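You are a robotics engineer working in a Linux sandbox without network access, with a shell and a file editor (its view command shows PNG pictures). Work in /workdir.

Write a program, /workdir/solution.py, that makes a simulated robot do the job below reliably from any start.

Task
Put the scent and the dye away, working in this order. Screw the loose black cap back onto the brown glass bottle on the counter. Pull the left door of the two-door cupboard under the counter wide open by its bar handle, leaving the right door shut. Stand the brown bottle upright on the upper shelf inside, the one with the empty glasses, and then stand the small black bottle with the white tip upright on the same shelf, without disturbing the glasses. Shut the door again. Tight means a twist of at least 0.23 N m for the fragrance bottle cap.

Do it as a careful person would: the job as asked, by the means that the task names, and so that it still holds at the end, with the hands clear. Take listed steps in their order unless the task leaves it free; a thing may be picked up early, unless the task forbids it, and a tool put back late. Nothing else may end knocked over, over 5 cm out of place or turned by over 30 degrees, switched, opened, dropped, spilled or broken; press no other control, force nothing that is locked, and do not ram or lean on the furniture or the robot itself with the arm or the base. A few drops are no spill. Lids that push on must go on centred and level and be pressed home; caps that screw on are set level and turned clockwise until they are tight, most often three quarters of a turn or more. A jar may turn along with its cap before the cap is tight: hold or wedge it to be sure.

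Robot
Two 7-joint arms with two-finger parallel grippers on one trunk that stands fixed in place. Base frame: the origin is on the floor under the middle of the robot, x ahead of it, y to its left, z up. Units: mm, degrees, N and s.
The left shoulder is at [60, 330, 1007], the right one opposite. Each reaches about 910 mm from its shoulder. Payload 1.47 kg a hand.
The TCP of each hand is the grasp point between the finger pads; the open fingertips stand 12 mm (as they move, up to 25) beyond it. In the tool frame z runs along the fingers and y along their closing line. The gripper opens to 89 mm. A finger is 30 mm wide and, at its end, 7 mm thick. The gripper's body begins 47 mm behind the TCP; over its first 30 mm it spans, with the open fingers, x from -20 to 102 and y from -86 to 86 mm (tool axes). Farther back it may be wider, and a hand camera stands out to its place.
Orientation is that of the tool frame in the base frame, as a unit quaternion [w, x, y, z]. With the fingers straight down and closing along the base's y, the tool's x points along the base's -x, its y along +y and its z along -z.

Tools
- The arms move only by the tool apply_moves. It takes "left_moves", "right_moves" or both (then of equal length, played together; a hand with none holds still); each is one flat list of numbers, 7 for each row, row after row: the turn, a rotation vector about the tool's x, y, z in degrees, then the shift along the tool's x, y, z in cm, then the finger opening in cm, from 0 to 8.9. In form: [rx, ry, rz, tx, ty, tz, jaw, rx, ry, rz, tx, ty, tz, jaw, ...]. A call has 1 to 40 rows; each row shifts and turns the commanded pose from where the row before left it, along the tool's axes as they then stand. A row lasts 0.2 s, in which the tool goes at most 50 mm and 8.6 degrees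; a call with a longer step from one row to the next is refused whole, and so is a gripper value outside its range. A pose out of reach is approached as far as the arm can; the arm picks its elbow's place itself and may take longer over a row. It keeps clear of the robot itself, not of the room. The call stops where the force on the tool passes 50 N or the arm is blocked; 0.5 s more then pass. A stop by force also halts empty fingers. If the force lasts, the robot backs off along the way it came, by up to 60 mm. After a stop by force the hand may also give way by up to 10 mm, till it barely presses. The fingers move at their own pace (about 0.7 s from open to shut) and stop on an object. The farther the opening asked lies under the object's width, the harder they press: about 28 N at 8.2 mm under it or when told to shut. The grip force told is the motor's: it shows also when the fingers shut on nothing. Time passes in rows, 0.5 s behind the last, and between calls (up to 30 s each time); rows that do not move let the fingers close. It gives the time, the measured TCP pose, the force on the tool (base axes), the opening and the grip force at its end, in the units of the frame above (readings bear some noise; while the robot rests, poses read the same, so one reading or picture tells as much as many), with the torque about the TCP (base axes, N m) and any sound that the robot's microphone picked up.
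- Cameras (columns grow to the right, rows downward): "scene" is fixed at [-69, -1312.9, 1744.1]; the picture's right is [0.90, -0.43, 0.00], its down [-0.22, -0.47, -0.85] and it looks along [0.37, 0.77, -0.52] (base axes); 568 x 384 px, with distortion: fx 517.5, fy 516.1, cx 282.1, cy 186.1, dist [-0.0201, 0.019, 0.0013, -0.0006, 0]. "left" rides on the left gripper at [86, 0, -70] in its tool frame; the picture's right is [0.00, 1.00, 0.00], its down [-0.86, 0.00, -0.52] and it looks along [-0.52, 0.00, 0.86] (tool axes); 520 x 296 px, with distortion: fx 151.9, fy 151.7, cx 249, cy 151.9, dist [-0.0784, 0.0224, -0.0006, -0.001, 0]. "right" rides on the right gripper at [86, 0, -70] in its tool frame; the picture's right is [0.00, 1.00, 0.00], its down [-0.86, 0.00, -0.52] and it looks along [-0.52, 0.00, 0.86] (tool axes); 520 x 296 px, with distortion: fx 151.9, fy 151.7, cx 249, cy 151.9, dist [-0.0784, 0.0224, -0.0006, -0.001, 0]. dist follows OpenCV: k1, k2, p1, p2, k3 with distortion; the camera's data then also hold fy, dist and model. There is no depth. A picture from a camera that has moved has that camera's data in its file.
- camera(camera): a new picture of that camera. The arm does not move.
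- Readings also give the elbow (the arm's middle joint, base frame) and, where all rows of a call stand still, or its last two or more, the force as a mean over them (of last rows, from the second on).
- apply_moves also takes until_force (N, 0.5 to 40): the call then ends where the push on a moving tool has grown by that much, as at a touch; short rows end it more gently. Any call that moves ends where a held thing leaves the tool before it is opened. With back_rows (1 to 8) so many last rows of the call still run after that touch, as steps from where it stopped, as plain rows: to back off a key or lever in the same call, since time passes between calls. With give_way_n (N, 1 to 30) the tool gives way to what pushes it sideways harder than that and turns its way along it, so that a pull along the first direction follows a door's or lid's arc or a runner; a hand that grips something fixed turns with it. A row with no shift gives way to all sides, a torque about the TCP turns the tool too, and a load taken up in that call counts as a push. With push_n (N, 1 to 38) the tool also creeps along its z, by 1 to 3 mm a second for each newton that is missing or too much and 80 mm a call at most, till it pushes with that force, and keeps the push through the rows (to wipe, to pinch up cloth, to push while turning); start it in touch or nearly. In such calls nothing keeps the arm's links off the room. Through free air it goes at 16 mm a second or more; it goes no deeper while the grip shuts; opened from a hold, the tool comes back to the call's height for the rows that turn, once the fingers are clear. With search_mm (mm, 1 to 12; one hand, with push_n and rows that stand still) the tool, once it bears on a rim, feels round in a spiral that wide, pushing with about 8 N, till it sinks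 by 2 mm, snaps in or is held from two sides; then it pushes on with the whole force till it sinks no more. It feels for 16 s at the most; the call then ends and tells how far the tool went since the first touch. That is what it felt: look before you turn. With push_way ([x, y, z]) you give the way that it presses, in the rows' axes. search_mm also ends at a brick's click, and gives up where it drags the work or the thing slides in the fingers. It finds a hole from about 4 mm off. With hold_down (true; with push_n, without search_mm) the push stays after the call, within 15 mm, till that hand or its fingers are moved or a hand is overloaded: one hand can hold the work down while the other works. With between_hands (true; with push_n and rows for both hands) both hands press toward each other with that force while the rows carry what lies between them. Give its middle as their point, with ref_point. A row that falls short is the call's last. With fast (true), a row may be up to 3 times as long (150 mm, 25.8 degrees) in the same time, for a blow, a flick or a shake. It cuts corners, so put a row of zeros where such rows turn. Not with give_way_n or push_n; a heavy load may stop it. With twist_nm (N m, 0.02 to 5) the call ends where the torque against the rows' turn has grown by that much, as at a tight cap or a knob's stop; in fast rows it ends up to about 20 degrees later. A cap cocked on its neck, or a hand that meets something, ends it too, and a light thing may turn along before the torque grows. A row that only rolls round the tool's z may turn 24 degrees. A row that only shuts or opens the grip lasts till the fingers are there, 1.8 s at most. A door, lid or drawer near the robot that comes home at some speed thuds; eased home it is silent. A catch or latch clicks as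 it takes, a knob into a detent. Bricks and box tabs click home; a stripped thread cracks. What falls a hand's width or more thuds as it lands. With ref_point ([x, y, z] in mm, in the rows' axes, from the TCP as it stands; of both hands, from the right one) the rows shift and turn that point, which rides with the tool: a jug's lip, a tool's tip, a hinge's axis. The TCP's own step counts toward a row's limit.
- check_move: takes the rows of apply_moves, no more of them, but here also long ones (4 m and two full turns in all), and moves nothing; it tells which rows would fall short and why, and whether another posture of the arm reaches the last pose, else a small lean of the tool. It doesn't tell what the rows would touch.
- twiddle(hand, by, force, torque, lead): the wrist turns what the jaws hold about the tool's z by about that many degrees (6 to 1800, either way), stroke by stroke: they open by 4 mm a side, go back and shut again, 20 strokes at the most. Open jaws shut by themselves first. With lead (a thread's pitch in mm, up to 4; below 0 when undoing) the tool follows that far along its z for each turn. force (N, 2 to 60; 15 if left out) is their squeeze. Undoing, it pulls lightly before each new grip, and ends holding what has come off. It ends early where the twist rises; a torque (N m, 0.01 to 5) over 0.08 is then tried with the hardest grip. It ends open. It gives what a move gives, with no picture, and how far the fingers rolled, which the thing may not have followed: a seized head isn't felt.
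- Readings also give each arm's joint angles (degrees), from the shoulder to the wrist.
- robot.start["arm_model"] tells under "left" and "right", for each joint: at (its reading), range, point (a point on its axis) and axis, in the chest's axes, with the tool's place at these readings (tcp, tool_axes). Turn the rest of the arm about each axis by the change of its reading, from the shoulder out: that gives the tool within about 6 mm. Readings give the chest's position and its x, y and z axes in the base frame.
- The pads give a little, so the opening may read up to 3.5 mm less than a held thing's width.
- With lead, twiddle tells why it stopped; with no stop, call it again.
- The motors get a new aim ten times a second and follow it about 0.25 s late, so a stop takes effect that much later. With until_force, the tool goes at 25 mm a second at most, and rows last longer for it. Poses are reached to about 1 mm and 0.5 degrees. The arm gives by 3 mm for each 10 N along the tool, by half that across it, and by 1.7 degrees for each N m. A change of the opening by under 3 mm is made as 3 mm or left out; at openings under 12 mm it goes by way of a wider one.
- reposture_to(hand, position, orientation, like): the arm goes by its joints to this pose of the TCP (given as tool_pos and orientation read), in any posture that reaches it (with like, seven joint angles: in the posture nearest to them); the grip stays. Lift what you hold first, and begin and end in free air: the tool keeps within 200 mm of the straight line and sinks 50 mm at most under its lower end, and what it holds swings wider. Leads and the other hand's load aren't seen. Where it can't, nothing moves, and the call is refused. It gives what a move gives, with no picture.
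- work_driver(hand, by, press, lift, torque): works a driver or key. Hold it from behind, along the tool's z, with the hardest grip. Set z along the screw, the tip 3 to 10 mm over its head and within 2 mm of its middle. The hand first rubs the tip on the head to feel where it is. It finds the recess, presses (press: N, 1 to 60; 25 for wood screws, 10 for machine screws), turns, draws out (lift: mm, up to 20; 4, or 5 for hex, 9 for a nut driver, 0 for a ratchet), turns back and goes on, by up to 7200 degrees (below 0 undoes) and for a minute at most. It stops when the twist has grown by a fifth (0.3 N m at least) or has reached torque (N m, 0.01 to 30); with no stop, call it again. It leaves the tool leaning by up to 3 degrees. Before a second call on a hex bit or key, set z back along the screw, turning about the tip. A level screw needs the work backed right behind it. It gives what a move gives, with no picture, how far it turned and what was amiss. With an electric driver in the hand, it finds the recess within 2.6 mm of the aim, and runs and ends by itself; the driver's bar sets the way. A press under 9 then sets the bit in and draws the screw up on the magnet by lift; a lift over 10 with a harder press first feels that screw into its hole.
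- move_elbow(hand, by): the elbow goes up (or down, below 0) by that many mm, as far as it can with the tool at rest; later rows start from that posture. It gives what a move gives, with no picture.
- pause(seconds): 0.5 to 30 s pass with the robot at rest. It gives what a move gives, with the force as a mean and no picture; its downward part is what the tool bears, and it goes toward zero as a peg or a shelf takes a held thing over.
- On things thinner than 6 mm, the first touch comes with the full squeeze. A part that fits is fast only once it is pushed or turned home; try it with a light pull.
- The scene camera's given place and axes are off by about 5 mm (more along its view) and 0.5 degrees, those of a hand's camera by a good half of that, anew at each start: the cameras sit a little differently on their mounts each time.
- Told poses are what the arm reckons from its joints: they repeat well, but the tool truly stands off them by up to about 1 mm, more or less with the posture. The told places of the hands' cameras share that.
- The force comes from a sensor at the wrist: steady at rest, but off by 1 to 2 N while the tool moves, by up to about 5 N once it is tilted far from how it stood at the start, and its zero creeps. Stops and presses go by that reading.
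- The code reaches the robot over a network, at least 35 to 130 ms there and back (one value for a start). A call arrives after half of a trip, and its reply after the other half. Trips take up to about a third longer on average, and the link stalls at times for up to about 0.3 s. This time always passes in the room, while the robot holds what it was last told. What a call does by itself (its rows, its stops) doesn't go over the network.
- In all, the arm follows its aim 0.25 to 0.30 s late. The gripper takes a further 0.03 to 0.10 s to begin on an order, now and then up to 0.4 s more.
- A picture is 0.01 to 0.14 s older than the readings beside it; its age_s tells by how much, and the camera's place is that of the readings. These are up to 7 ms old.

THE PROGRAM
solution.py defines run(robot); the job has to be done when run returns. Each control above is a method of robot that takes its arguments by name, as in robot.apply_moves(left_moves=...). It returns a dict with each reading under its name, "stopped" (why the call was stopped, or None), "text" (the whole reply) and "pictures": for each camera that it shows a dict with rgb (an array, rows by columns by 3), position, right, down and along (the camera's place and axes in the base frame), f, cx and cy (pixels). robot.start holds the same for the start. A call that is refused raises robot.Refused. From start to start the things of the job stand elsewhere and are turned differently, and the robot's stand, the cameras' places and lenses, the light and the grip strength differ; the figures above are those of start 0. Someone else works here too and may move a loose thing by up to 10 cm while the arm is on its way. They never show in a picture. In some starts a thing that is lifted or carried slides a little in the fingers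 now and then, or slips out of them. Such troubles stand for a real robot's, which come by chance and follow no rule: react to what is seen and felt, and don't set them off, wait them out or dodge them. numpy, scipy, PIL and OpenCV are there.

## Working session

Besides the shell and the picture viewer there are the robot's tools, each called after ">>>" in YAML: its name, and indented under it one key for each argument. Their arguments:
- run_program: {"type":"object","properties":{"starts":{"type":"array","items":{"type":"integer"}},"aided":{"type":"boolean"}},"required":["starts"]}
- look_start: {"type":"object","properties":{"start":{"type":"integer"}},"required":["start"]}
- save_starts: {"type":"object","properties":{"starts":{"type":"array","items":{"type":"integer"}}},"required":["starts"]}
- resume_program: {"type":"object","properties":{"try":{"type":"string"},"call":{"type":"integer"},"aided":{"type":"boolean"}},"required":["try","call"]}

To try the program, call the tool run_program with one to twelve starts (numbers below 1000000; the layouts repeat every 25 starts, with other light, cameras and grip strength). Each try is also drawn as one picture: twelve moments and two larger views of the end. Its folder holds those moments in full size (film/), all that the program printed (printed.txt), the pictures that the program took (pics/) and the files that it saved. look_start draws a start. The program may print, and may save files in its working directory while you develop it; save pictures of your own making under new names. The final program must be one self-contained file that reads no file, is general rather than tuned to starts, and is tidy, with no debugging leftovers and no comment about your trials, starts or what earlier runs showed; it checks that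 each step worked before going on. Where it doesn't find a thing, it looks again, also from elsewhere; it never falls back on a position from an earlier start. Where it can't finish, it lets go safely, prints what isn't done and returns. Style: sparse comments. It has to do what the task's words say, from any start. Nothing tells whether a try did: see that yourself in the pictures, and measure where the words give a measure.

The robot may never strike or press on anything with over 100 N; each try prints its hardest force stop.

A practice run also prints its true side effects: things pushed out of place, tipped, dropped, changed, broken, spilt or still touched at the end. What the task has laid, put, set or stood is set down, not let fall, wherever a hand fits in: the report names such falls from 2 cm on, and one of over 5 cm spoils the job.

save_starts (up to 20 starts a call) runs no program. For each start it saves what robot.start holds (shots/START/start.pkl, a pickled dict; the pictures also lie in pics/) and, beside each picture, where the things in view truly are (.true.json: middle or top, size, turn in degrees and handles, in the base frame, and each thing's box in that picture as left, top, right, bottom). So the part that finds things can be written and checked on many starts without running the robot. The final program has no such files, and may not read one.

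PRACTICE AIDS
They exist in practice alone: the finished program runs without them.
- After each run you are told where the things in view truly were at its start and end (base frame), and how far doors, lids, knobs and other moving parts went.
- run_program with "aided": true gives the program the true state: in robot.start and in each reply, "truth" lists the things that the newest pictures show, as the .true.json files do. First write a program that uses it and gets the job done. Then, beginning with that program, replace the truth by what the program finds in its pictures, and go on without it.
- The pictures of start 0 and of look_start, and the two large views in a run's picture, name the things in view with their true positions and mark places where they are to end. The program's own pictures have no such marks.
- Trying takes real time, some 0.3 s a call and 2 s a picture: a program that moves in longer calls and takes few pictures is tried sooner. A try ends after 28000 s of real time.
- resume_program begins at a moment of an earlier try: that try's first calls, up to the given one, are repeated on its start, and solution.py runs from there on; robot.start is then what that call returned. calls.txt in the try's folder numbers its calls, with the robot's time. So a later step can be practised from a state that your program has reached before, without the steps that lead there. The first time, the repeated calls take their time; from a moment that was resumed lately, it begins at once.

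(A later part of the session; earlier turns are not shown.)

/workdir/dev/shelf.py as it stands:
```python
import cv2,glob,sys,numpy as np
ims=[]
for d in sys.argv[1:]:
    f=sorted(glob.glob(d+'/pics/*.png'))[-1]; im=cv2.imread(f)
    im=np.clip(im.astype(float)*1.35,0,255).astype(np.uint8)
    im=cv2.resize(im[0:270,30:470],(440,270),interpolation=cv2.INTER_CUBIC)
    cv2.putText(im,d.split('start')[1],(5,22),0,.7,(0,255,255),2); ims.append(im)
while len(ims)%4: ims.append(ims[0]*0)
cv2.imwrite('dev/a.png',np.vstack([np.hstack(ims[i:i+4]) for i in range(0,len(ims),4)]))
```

View /workdir/dev/a.png

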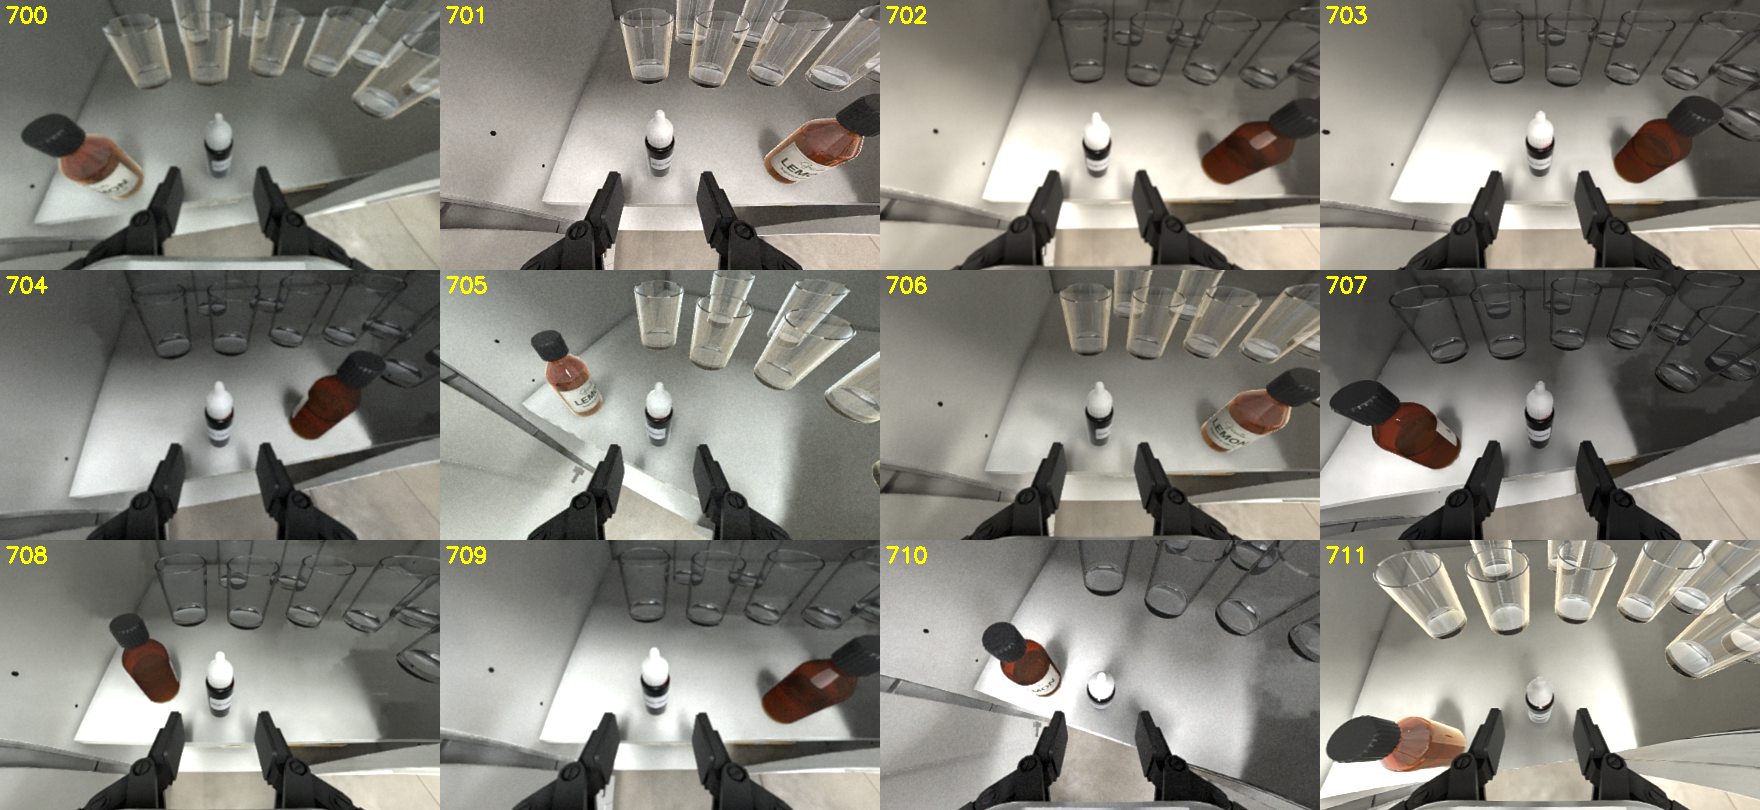

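>>> run_program:
  starts: [712,713,714,715,716,717,718,719,720,721,722,723]

```text
start 712: the program ran to its end; ended at 807 s after 449 calls; force stops 0; side effects: oil lemon/cap on the floor; picture: runs/065_start712/film.png
truly, at the start (base frame, mm): lemon fragrance bottle middle [651.0, -342.0, 960.0], turned 99.0 degrees; left wax counter cupboard door middle [632.0, -14.0, 510.0], turned to 0.0 degrees (shut 0.0, open 94.0); dye bottle middle [710.0, -32.0, 954.0], turned -90.0 degrees
truly, at the end (base frame, mm): lemon fragrance bottle middle [650.0, -343.0, 960.0], turned 99.0 degrees; left wax counter cupboard door middle [632.0, -14.0, 510.0], turned to 0.0 degrees (shut 0.0, open 94.0); dye bottle middle [710.0, -32.0, 954.0], turned -90.0 degrees; dropper cap middle [710.0, -32.0, 989.0], turned -90.0 degrees; decoration mould middle [943.0, -386.0, 921.0], turned -78.0 degrees
truly, parts that move: left wax counter cupboard door turns from 0 (shut) to 94 (open) degrees: 0 at the start, 0 to 0 on the way, 0 at the end
Trouble: the cap slipped out of the fingers.
Trouble: the right hand was stopped (stopped in row 5 (right hand): the held thing left the tool; the commanded pose is now the measured one).
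Trouble: the cap was not found.
Trouble: the cap was not gripped (opening 19.8 mm).
Trouble: the cap was not found.
Trouble: the cap was not gripped (opening 20.8 mm).
Trouble: the cap was not found.
Trouble: the cap was not gripped (opening 20.5 mm).
Trouble: the cap was not found.
Trouble: the cap was not gripped (opening 20.8 mm).
Trouble: the cap was not found.
Trouble: the cap was not gripped (opening 20.5 mm).
Not done: setting the cap on, tightening the cap, opening the door, shelving the brown bottle, shelving the dye, shutting the door.

start 713: the program ran to its end; ended at 347 s after 164 calls; force stops 0; side effects: none; picture: runs/065_start713/film.png
truly, at the start (base frame, mm): lemon fragrance bottle middle [662.0, -41.0, 960.0], turned 48.0 degrees; left wax counter cupboard door middle [532.0, -14.0, 510.0], turned to 0.0 degrees (shut 0.0, open 94.0); dye bottle middle [679.0, 30.0, 954.0], turned -90.0 degrees; dropper cap middle [679.0, 30.0, 989.0], turned -90.0 degrees
truly, at the end (base frame, mm): lemon fragrance bottle middle [602.0, 63.0, 569.0], turned 124.0 degrees; left wax counter cupboard door middle [532.0, -14.0, 510.0], turned to -0.0 degrees (shut 0.0, open 94.0); dye bottle middle [597.0, -98.0, 564.0], turned -80.0 degrees; dropper cap middle [597.0, -98.0, 599.0], turned -80.0 degrees; fragrance bottle cap middle [602.0, 63.0, 615.0], turned -29.0 degrees
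truly, parts that move: left wax counter cupboard door turns from 0 (shut) to 94 (open) degrees: 0 at the start, 0 to 71 on the way, -0 at the end; right wax counter cupboard door turns from 0 (shut) to 94 (open) degrees: 0 at the start, 0 to 0 on the way, 0 at the end; second wax counter drawer slides from 0 (shut) to 475 (open) mm: 0 at the start, 0 to 0 on the way, 0 at the end; third wax counter drawer slides from 0 (shut) to 475 (open) mm: 0 at the start, 0 to 0 on the way, 0 at the end; top wax counter drawer slides from 0 (shut) to 475 (open) mm: 0 at the start, 0 to 0 on the way, 0 at the end
Done.

start 714: the program ran to its end; ended at 384 s after 174 calls; force stops 0; side effects: none; picture: runs/065_start714/film.png
truly, at the start (base frame, mm): lemon fragrance bottle middle [909.0, 134.0, 960.0], turned 141.0 degrees; left wax counter cupboard door middle [632.0, -14.0, 510.0], turned to 0.0 degrees (shut 0.0, open 94.0); dye bottle middle [710.0, 130.0, 954.0], turned -90.0 degrees; fragrance bottle cap middle [710.0, -220.0, 919.0], turned -90.0 degrees
truly, at the end (base frame, mm): lemon fragrance bottle middle [703.0, -137.0, 569.0], turned 102.0 degrees; left wax counter cupboard door middle [632.0, -14.0, 510.0], turned to -0.0 degrees (shut 0.0, open 94.0); fragrance bottle cap middle [703.0, -137.0, 615.0], turned -70.0 degrees
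truly, parts that move: left wax counter cupboard door turns from 0 (shut) to 94 (open) degrees: 0 at the start, 0 to 88.4 on the way, -0 at the end; top wax counter drawer slides from 0 (shut) to 475 (open) mm: 0 at the start, 0 to 0 on the way, 0 at the end; second wax counter drawer slides from 0 (shut) to 475 (open) mm: 0 at the start, 0 to 0 on the way, 0 at the end; right wax counter cupboard door turns from 0 (shut) to 94 (open) degrees: 0 at the start, 0 to 0 on the way, 0 at the end; third wax counter drawer slides from 0 (shut) to 475 (open) mm: 0 at the start, 0 to 0 on the way, 0 at the end
Done.

start 715: the program ran to its end; ended at 326 s after 150 calls; force stops 0; side effects: none; picture: runs/065_start715/film.png
truly, at the start (base frame, mm): lemon fragrance bottle middle [676.0, -356.0, 960.0], turned -57.0 degrees; left wax counter cupboard door middle [632.0, -13.0, 510.0], turned to 0.0 degrees (shut 0.0, open 94.0); dye bottle middle [710.0, -24.0, 954.0], turned -90.0 degrees
truly, at the end (base frame, mm): lemon fragrance bottle middle [698.0, -97.0, 569.0], turned -8.0 degrees; left wax counter cupboard door middle [632.0, -13.0, 510.0], turned to -0.0 degrees (shut 0.0, open 94.0); dye bottle middle [700.0, 63.0, 564.0], turned -90.0 degrees; dropper cap middle [700.0, 63.0, 599.0], turned -90.0 degrees
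truly, parts that move: left wax counter cupboard door turns from 0 (shut) to 94 (open) degrees: 0 at the start, 0 to 87.6 on the way, -0 at the end; right wax counter cupboard door turns from 0 (shut) to 94 (open) degrees: 0 at the start, 0 to 0 on the way, 0 at the end; second wax counter drawer slides from 0 (shut) to 475 (open) mm: 0 at the start, 0 to 0 on the way, 0 at the end; third wax counter drawer slides from 0 (shut) to 475 (open) mm: 0 at the start, 0 to 0 on the way, 0 at the end; top wax counter drawer slides from 0 (shut) to 475 (open) mm: 0 at the start, 0 to 0 on the way, 0 at the end
Done.

start 716: the program ran to its end; ended at 330 s after 153 calls; force stops 0; side effects: none; picture: runs/065_start716/film.png
truly, at the start (base frame, mm): lemon fragrance bottle middle [881.0, -25.0, 960.0], turned 67.0 degrees; left wax counter cupboard door middle [632.0, 36.0, 510.0], turned to 0.0 degrees (shut 0.0, open 94.0); dye bottle middle [679.0, 80.0, 954.0], turned -90.0 degrees; dropper cap middle [679.0, 80.0, 989.0], turned -90.0 degrees
truly, at the end (base frame, mm): lemon fragrance bottle middle [699.0, -47.0, 569.0], turned 135.0 degrees; left wax counter cupboard door middle [632.0, 36.0, 510.0], turned to -0.0 degrees (shut 0.0, open 94.0); dye bottle middle [701.0, 74.0, 564.0], turned -64.0 degrees; dropper cap middle [701.0, 74.0, 599.0], turned -64.0 degrees
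truly, parts that move: left wax counter cupboard door turns from 0 (shut) to 94 (open) degrees: 0 at the start, 0 to 88.2 on the way, -0 at the end; right wax counter cupboard door turns from 0 (shut) to 94 (open) degrees: 0 at the start, 0 to 0 on the way, 0 at the end; third wax counter drawer slides from 0 (shut) to 475 (open) mm: 0 at the start, 0 to 0 on the way, 0 at the end; second wax counter drawer slides from 0 (shut) to 475 (open) mm: 0 at the start, 0 to 0 on the way, 0 at the end
Done.

start 717: the program ran to its end; ended at 391 s after 187 calls; force stops 0; side effects: none; picture: runs/065_start717/film.png
truly, at the start (base frame, mm): lemon fragrance bottle middle [468.0, -823.0, 960.0], turned 115.0 degrees; left wax counter cupboard door middle [508.0, -527.0, 510.0], turned to 0.0 degrees (shut 0.0, open 94.0); dye bottle middle [678.0, -636.0, 954.0], turned -135.0 degrees; fragrance bottle cap middle [417.0, -728.0, 919.0], turned -135.0 degrees
truly, at the end (base frame, mm): left wax counter cupboard door middle [508.0, -527.0, 510.0], turned to -0.0 degrees (shut 0.0, open 94.0)
truly, parts that move: left wax counter cupboard door turns from 0 (shut) to 94 (open) degrees: 0 at the start, 0 to 88.1 on the way, -0 at the end; right wax counter cupboard door turns from 0 (shut) to 94 (open) degrees: 0 at the start, 0 to 0 on the way, 0 at the end; top wax counter drawer slides from 0 (shut) to 475 (open) mm: 0 at the start, 0 to 0 on the way, 0 at the end; second wax counter drawer slides from 0 (shut) to 475 (open) mm: 0 at the start, 0 to 0 on the way, 0 at the end; third wax counter drawer slides from 0 (shut) to 475 (open) mm: 0 at the start, 0 to 0 on the way, 0 at the end
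Trouble: the right hand was stopped (stopped in row 7 (right hand): the held thing left the tool; the commanded pose is now the measured one).
Done.

start 718: the program ran to its end; ended at 421 s after 202 calls; force stops 0; side effects: none; picture: runs/065_start718/film.png
truly, at the start (base frame, mm): lemon fragrance bottle middle [736.0, -106.0, 960.0], turned -160.0 degrees; left wax counter cupboard door middle [632.0, 36.0, 510.0], turned to 0.0 degrees (shut 0.0, open 94.0); dye bottle middle [759.0, 80.0, 954.0], turned -90.0 degrees
truly, at the end (base frame, mm): lemon fragrance bottle middle [698.0, -42.0, 569.0], turned -131.0 degrees; left wax counter cupboard door middle [632.0, 36.0, 510.0], turned to -0.0 degrees (shut 0.0, open 94.0); dye bottle middle [699.0, 76.0, 564.0], turned -78.0 degrees; fragrance bottle cap middle [698.0, -42.0, 615.0], turned -37.0 degrees; dropper cap middle [699.0, 76.0, 599.0], turned -78.0 degrees
truly, parts that move: left wax counter cupboard door turns from 0 (shut) to 94 (open) degrees: 0 at the start, 0 to 87.9 on the way, -0 at the end; right wax counter cupboard door turns from 0 (shut) to 94 (open) degrees: 0 at the start, 0 to 0 on the way, 0 at the end; top wax counter drawer slides from 0 (shut) to 475 (open) mm: 0 at the start, 0 to 0 on the way, 0 at the end; second wax counter drawer slides from 0 (shut) to 475 (open) mm: 0 at the start, 0 to 0 on the way, 0 at the end; third wax counter drawer slides from 0 (shut) to 475 (open) mm: 0 at the start, 0 to 0 on the way, 0 at the end
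Trouble: the bottle slid in the fingers.
Trouble: the right hand was stopped (stopped in row 4 (right hand): the held thing left the tool; the commanded pose is now the measured one).
Done.

start 719: the program ran to its end; ended at 582 s after 283 calls; force stops 0; side effects: none; picture: runs/065_start719/film.png
truly, at the start (base frame, mm): lemon fragrance bottle middle [718.0, -239.0, 960.0], turned -177.0 degrees; left wax counter cupboard door middle [682.0, 36.0, 510.0], turned to 0.0 degrees (shut 0.0, open 94.0); dye bottle middle [760.0, 39.0, 954.0], turned -90.0 degrees
truly, at the end (base frame, mm): left wax counter cupboard door middle [682.0, 36.0, 510.0], turned to -0.0 degrees (shut 0.0, open 94.0); dye bottle middle [749.0, -7.0, 564.0], turned -77.0 degrees; dropper cap middle [749.0, -7.0, 599.0], turned -77.0 degrees
truly, parts that move: left wax counter cupboard door turns from 0 (shut) to 94 (open) degrees: 0 at the start, 0 to 88 on the way, -0 at the end; right wax counter cupboard door turns from 0 (shut) to 94 (open) degrees: 0 at the start, 0 to 0 on the way, 0 at the end
Trouble: the right hand was stopped (stopped in row 3 (right hand): the held thing left the tool; the commanded pose is now the measured one).
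Trouble: the right hand was stopped (stopped in row 7 (right hand): the held thing left the tool; the commanded pose is now the measured one).
Trouble: no way was found to the cap.
Trouble: the bottle slid in the fingers.
Done.

start 720: the program ran to its end; ended at 398 s after 182 calls; force stops 0; side effects: none; picture: runs/065_start720/film.png
truly, at the start (base frame, mm): lemon fragrance bottle middle [646.0, -44.0, 960.0], turned -45.0 degrees; left wax counter cupboard door middle [632.0, -13.0, 510.0], turned to 0.0 degrees (shut 0.0, open 94.0); dye bottle middle [623.0, 30.0, 954.0], turned -90.0 degrees; dropper cap middle [623.0, 30.0, 989.0], turned -90.0 degrees
truly, at the end (base frame, mm): left wax counter cupboard door middle [632.0, -13.0, 510.0], turned to -0.0 degrees (shut 0.0, open 94.0); dye bottle middle [696.0, -59.0, 564.0], turned -102.0 degrees; dropper cap middle [696.0, -59.0, 599.0], turned -102.0 degrees; fragrance bottle cap middle [698.0, 58.0, 615.0], turned -96.0 degrees; decoration mould middle [856.0, -324.0, 921.0], turned -78.0 degrees
truly, parts that move: left wax counter cupboard door turns from 0 (shut) to 94 (open) degrees: 0 at the start, 0 to 88.1 on the way, -0 at the end; right wax counter cupboard door turns from 0 (shut) to 94 (open) degrees: 0 at the start, 0 to 0 on the way, 0 at the end; second wax counter drawer slides from 0 (shut) to 475 (open) mm: 0 at the start, 0 to 0 on the way, 0 at the end; third wax counter drawer slides from 0 (shut) to 475 (open) mm: 0 at the start, 0 to 0 on the way, 0 at the end; top wax counter drawer slides from 0 (shut) to 475 (open) mm: 0 at the start, 0 to 0 on the way, 0 at the end
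Done.

start 721: the program ran to its end; ended at 368 s after 164 calls; force stops 0; side effects: none; picture: runs/065_start721/film.png
truly, at the start (base frame, mm): lemon fragrance bottle middle [647.0, 126.0, 960.0], turned -133.0 degrees; left wax counter cupboard door middle [582.0, 136.0, 510.0], turned to 0.0 degrees (shut 0.0, open 94.0); dye bottle middle [709.0, 180.0, 954.0], turned -90.0 degrees
truly, at the end (base frame, mm): lemon fragrance bottle middle [680.0, 55.0, 569.0], turned -86.0 degrees; left wax counter cupboard door middle [582.0, 136.0, 510.0], turned to -0.0 degrees (shut 0.0, open 94.0); dye bottle middle [651.0, 134.0, 564.0], turned -110.0 degrees; dropper cap middle [651.0, 134.0, 599.0], turned -110.0 degrees
truly, parts that move: left wax counter cupboard door turns from 0 (shut) to 94 (open) degrees: 0 at the start, 0 to 82.2 on the way, -0 at the end; right wax counter cupboard door turns from 0 (shut) to 94 (open) degrees: 0 at the start, 0 to 0 on the way, 0 at the end; top wax counter drawer slides from 0 (shut) to 475 (open) mm: 0 at the start, 0 to 0 on the way, 0 at the end
Done.

start 722: the program ran to its end; ended at 366 s after 169 calls; force stops 0; side effects: none; picture: runs/065_start722/film.png
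truly, at the start (base frame, mm): lemon fragrance bottle middle [656.0, -84.0, 960.0], turned 147.0 degrees; left wax counter cupboard door middle [582.0, -64.0, 510.0], turned to 0.0 degrees (shut 0.0, open 94.0); dye bottle middle [553.0, -20.0, 954.0], turned -90.0 degrees; dropper cap middle [553.0, -20.0, 989.0], turned -90.0 degrees
truly, at the end (base frame, mm): lemon fragrance bottle middle [680.0, 14.0, 569.0], turned 92.0 degrees; left wax counter cupboard door middle [582.0, -64.0, 510.0], turned to -0.0 degrees (shut 0.0, open 94.0); dye bottle middle [647.0, -66.0, 564.0], turned -72.0 degrees; dropper cap middle [647.0, -66.0, 599.0], turned -72.0 degrees; fragrance bottle cap middle [680.0, 14.0, 615.0], turned -124.0 degrees; decoration mould middle [786.0, -374.0, 921.0], turned -78.0 degrees
truly, parts that move: left wax counter cupboard door turns from 0 (shut) to 94 (open) degrees: 0 at the start, 0 to 88.2 on the way, -0 at the end; right wax counter cupboard door turns from 0 (shut) to 94 (open) degrees: 0 at the start, 0 to 0 on the way, 0 at the end; second wax counter drawer slides from 0 (shut) to 475 (open) mm: 0 at the start, 0 to 0 on the way, 0 at the end; third wax counter drawer slides from 0 (shut) to 475 (open) mm: 0 at the start, 0 to 0 on the way, 0 at the end; top wax counter drawer slides from 0 (shut) to 475 (open) mm: 0 at the start, 0 to 0 on the way, 0 at the end
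Done.

start 723: the program ran to its end; ended at 323 s after 152 calls; force stops 0; side effects: none; picture: runs/065_start723/film.png
truly, at the start (base frame, mm): lemon fragrance bottle middle [855.0, -69.0, 960.0], turned 174.0 degrees; left wax counter cupboard door middle [532.0, 87.0, 510.0], turned to 0.0 degrees (shut 0.0, open 94.0); dye bottle middle [610.0, 86.0, 954.0], turned -90.0 degrees; dropper cap middle [610.0, 86.0, 989.0], turned -90.0 degrees
truly, at the end (base frame, mm): lemon fragrance bottle middle [598.0, 164.0, 569.0], turned -166.0 degrees; left wax counter cupboard door middle [532.0, 87.0, 510.0], turned to -0.0 degrees (shut 0.0, open 94.0); dye bottle middle [597.0, 84.0, 564.0], turned -90.0 degrees; dropper cap middle [597.0, 84.0, 599.0], turned -90.0 degrees
truly, parts that move: left wax counter cupboard door turns from 0 (shut) to 94 (open) degrees: 0 at the start, 0 to 71 on the way, -0 at the end; right wax counter cupboard door turns from 0 (shut) to 94 (open) degrees: 0 at the start, 0 to 0 on the way, 0 at the end; second wax counter drawer slides from 0 (shut) to 475 (open) mm: 0 at the start, 0 to 0 on the way, 0 at the end; third wax counter drawer slides from 0 (shut) to 475 (open) mm: 0 at the start, 0 to 0 on the way, 0 at the end; top wax counter drawer slides from 0 (shut) to 475 (open) mm: 0 at the start, 0 to 0 on the way, 0 at the end
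Done.
```

```bash
cd /workdir; python3 dev/shelf.py runs/065_start71[3-9] runs/065_start72*; head -90 runs/065_start712/calls.txt | cut -c1-170; ls runs/065_start712/pics | head -40
```

```text
1 4.0 s apply_moves
2 5.8 s apply_moves
3 11.5 s apply_moves
4 15.2 s apply_moves
5 18.5 s apply_moves
6 18.7 s camera
7 21.1 s apply_moves
8 22.4 s apply_moves
9 24.5 s apply_moves
10 26.8 s apply_moves
11 27.4 s apply_moves
12 28.7 s apply_moves
13 30.8 s apply_moves
14 30.9 s camera
15 31.1 s camera
16 31.3 s camera
17 34.6 s apply_moves
18 34.7 s camera
19 38.5 s apply_moves
20 38.6 s camera
21 45.9 s apply_moves
22 46.3 s camera
23 49.0 s apply_moves
24 50.2 s apply_moves
25 51.5 s apply_moves
26 53.3 s apply_moves
27 55.1 s apply_moves
28 56.4 s apply_moves
29 58.0 s apply_moves
30 62.6 s apply_moves
31 65.5 s apply_moves
32 67.8 s apply_moves
33 68.1 s camera
34 71.1 s apply_moves
35 72.5 s apply_moves
36 73.8 s apply_moves
37 75.6 s apply_moves
38 76.8 s apply_moves
39 78.1 s apply_moves
40 79.7 s apply_moves
41 86.6 s apply_moves
42 87.7 s apply_moves
43 87.8 s camera
44 88.0 s camera
45 88.2 s camera
46 92.9 s apply_moves
47 95.7 s apply_moves
48 95.8 s camera
49 95.9 s camera
50 101.5 s apply_moves
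51 104.3 s apply_moves
52 106.2 s apply_moves
53 106.4 s camera
54 106.6 s camera
55 113.5 s apply_moves
56 116.2 s apply_moves
57 118.5 s apply_moves
58 118.6 s camera
59 118.8 s camera
60 125.5 s apply_moves
61 125.7 s camera
62 125.8 s camera
63 135.1 s apply_moves
64 137.8 s apply_moves
65 140.2 s apply_moves
66 144.0 s apply_moves
67 144.1 s camera
68 148.1 s apply_moves
69 148.4 s camera
70 151.6 s apply_moves
71 153.4 s apply_moves
72 154.9 s apply_moves
73 157.4 s apply_moves
74 159.2 s apply_moves
75 160.5 s apply_moves
76 162.2 s apply_moves
77 166.8 s apply_moves
78 167.4 s camera
79 169.2 s apply_moves
80 170.3 s pause
81 171.4 s apply_moves
82 172.7 s apply_moves
83 173.8 s apply_moves
84 175.8 s apply_moves
85 176.0 s camera
86 176.2 s camera
87 176.3 s camera
88 181.7 s apply_moves
89 182.8 s reposture_to
90 185.7 s apply_moves
000_left.json
000_left.png
000_right.json
000_right.png
000_scene.json
000_scene.png
009_right.json
009_right.png
019_scene.json
019_scene.png
020_left.json
020_left.png
021_right.json
021_right.png
023_right.json
023_right.png
026_right.json
026_right.png
029_right.json
029_right.png
043_right.json
043_right.png
056_scene.json
056_scene.png
057_left.json
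057_left.png
058_right.json
058_right.png
062_right.json
062_right.png
063_scene.json
063_scene.png
068_left.json
068_left.png
069_scene.json
069_scene.png
074_right.json
074_right.png
075_scene.json
075_scene.png
```

View /workdir/dev/a.png

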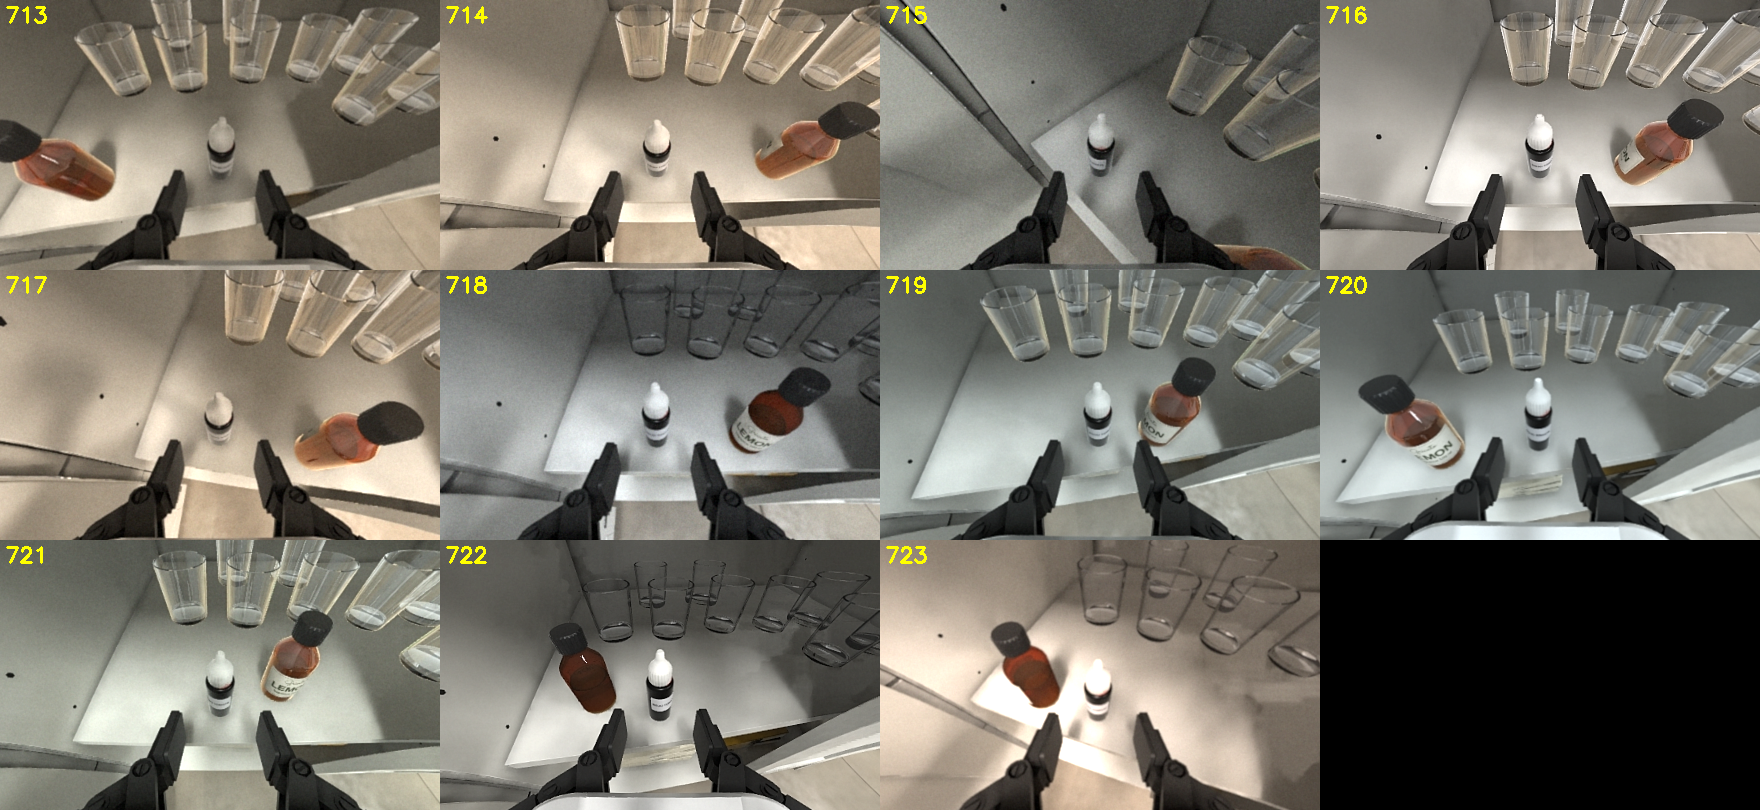

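View /workdir/runs/065_start712/film.png

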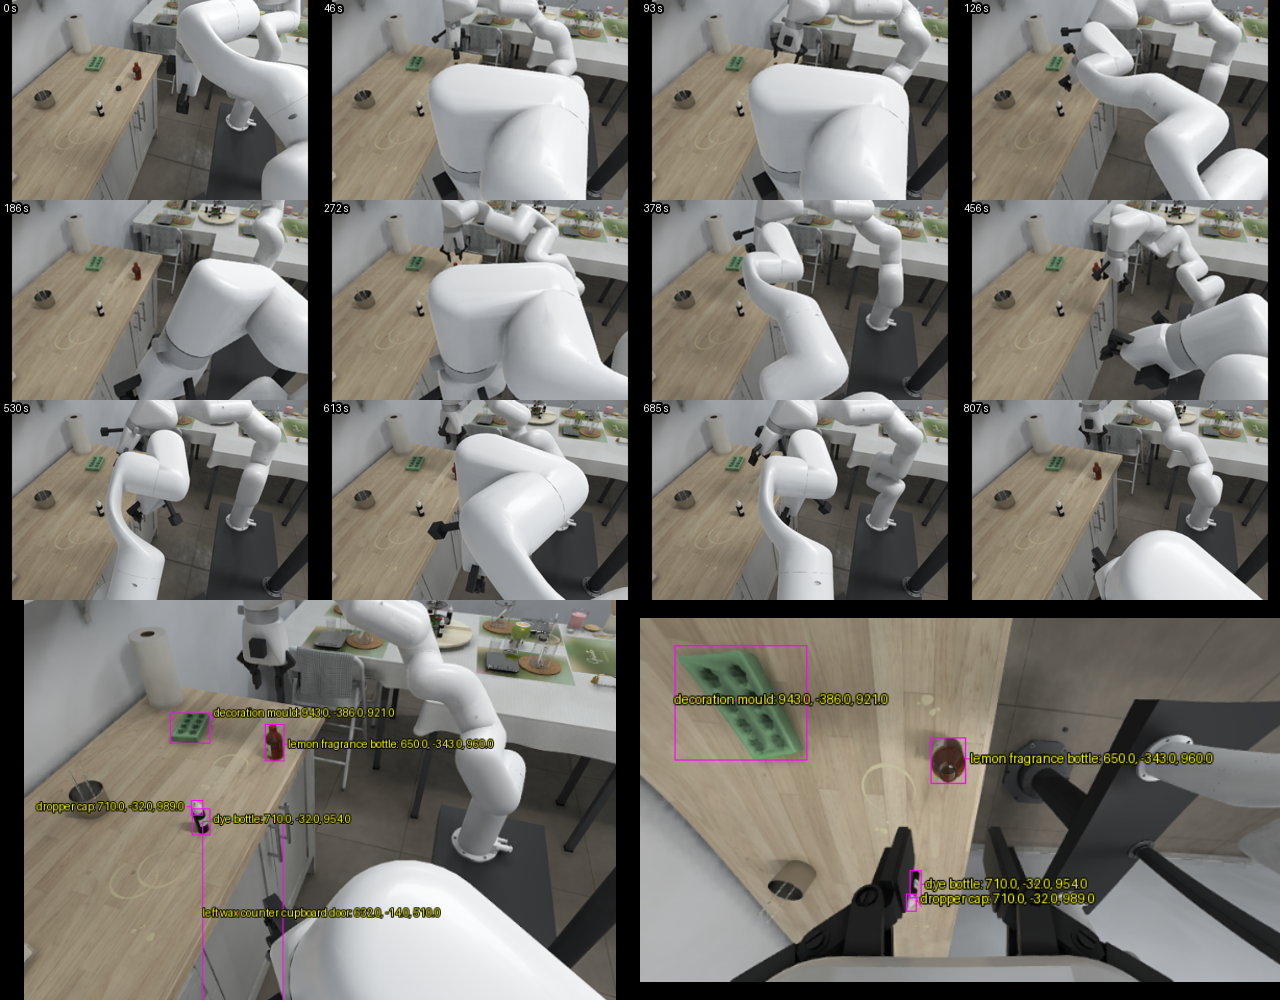

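View /workdir/runs/065_start717/film.png

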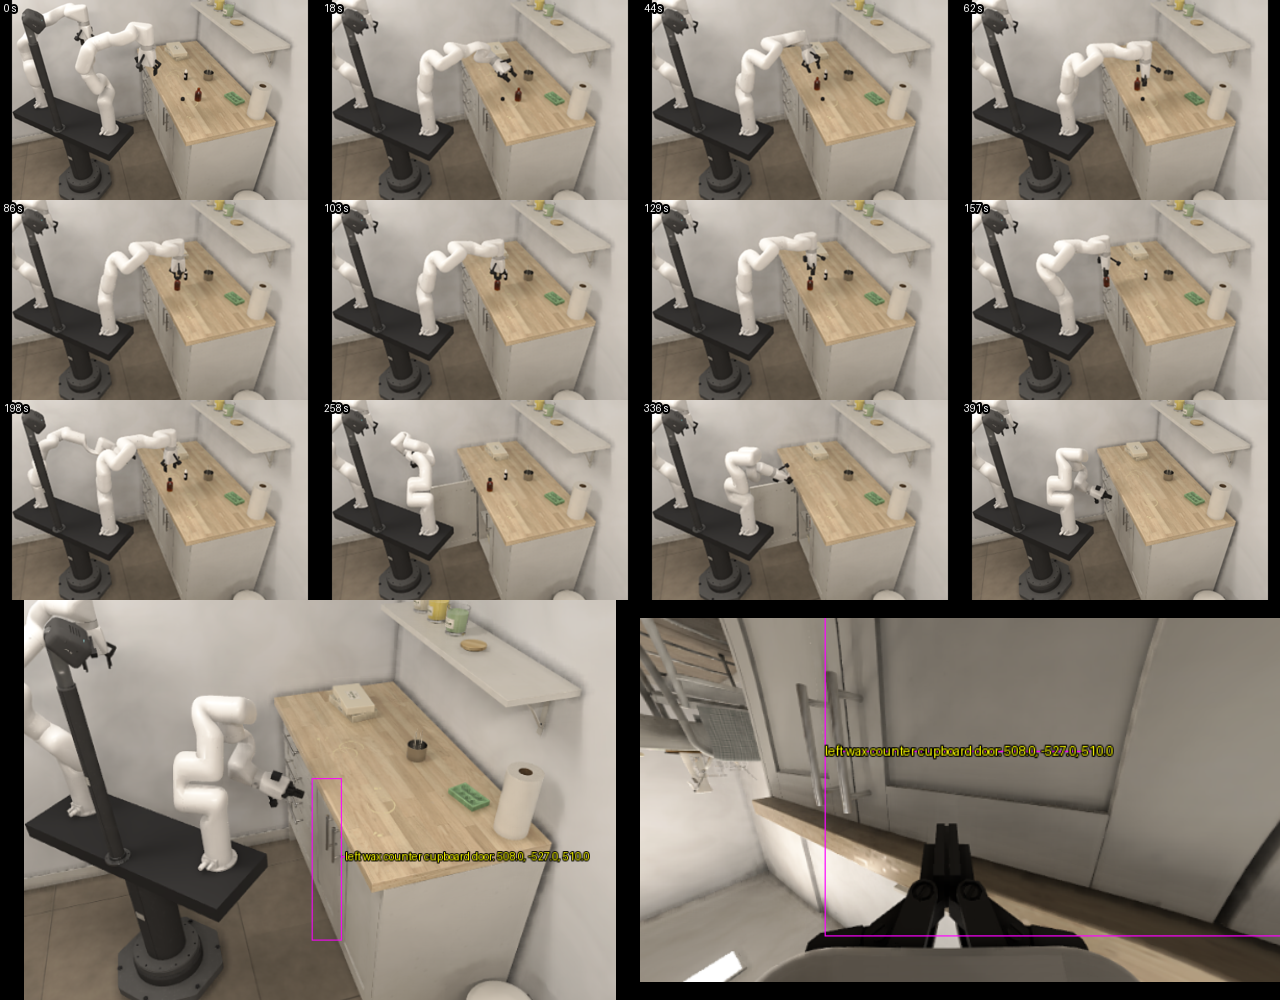

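View /workdir/runs/065_start719/film.png

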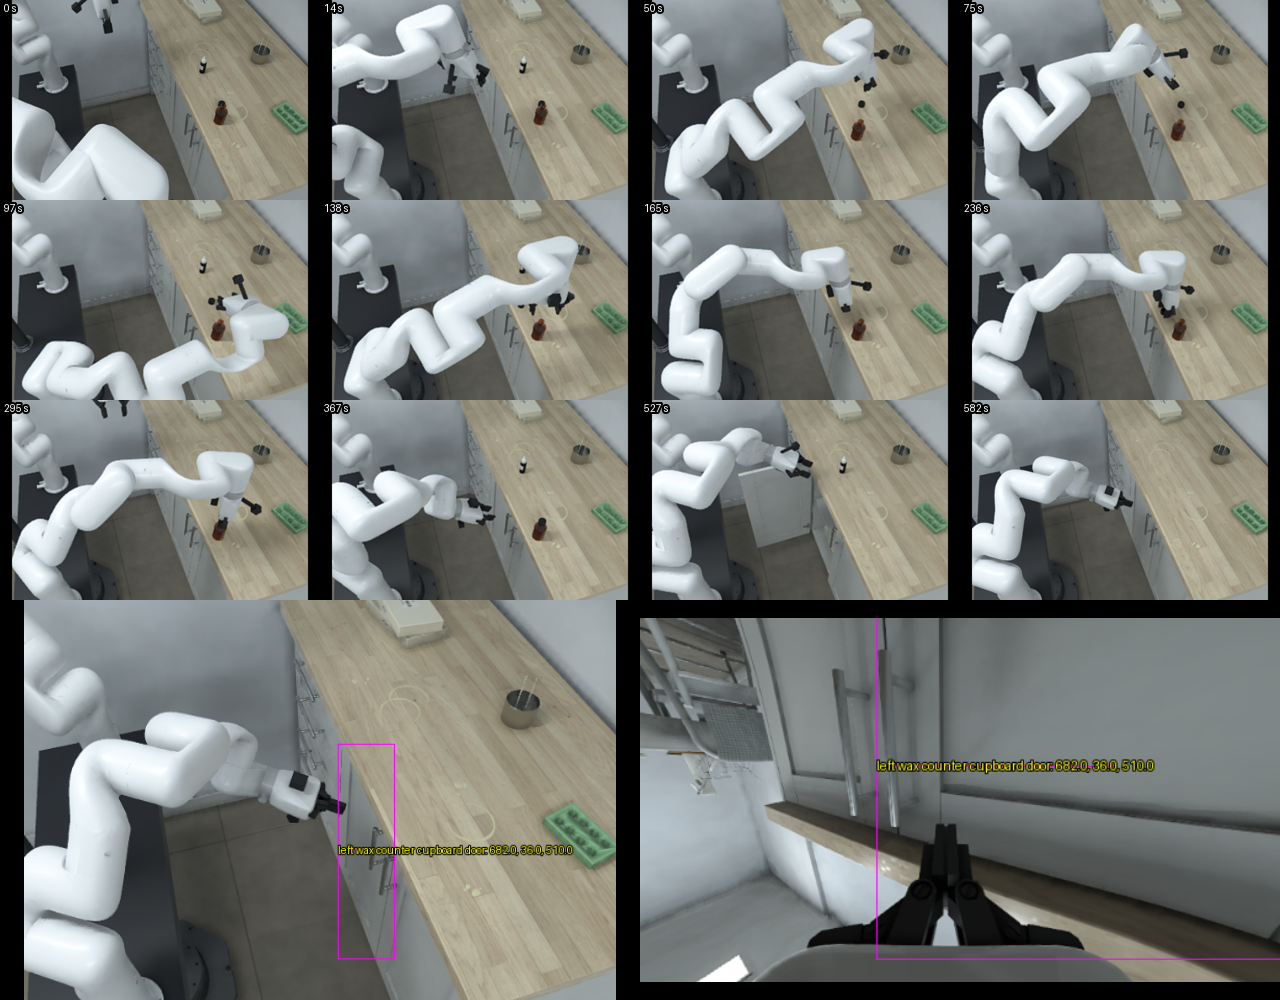

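```bash
cd /workdir; cmp solution.py dev/good_064.py && cmp solution.py runs/065_start723/solution.py && echo same; grep -c -E "VERBOSE|pickle|truth|open\(" solution.py; python3 -m pyflakes solution.py 2>&1 | head -3; grep -l Trouble runs/06[45]_*/printed.txt
```

```text
same
0
python3.13: No module named pyflakes
runs/064_start703/printed.txt
runs/065_start712/printed.txt
runs/065_start717/printed.txt
runs/065_start718/printed.txt
runs/065_start719/printed.txt
```

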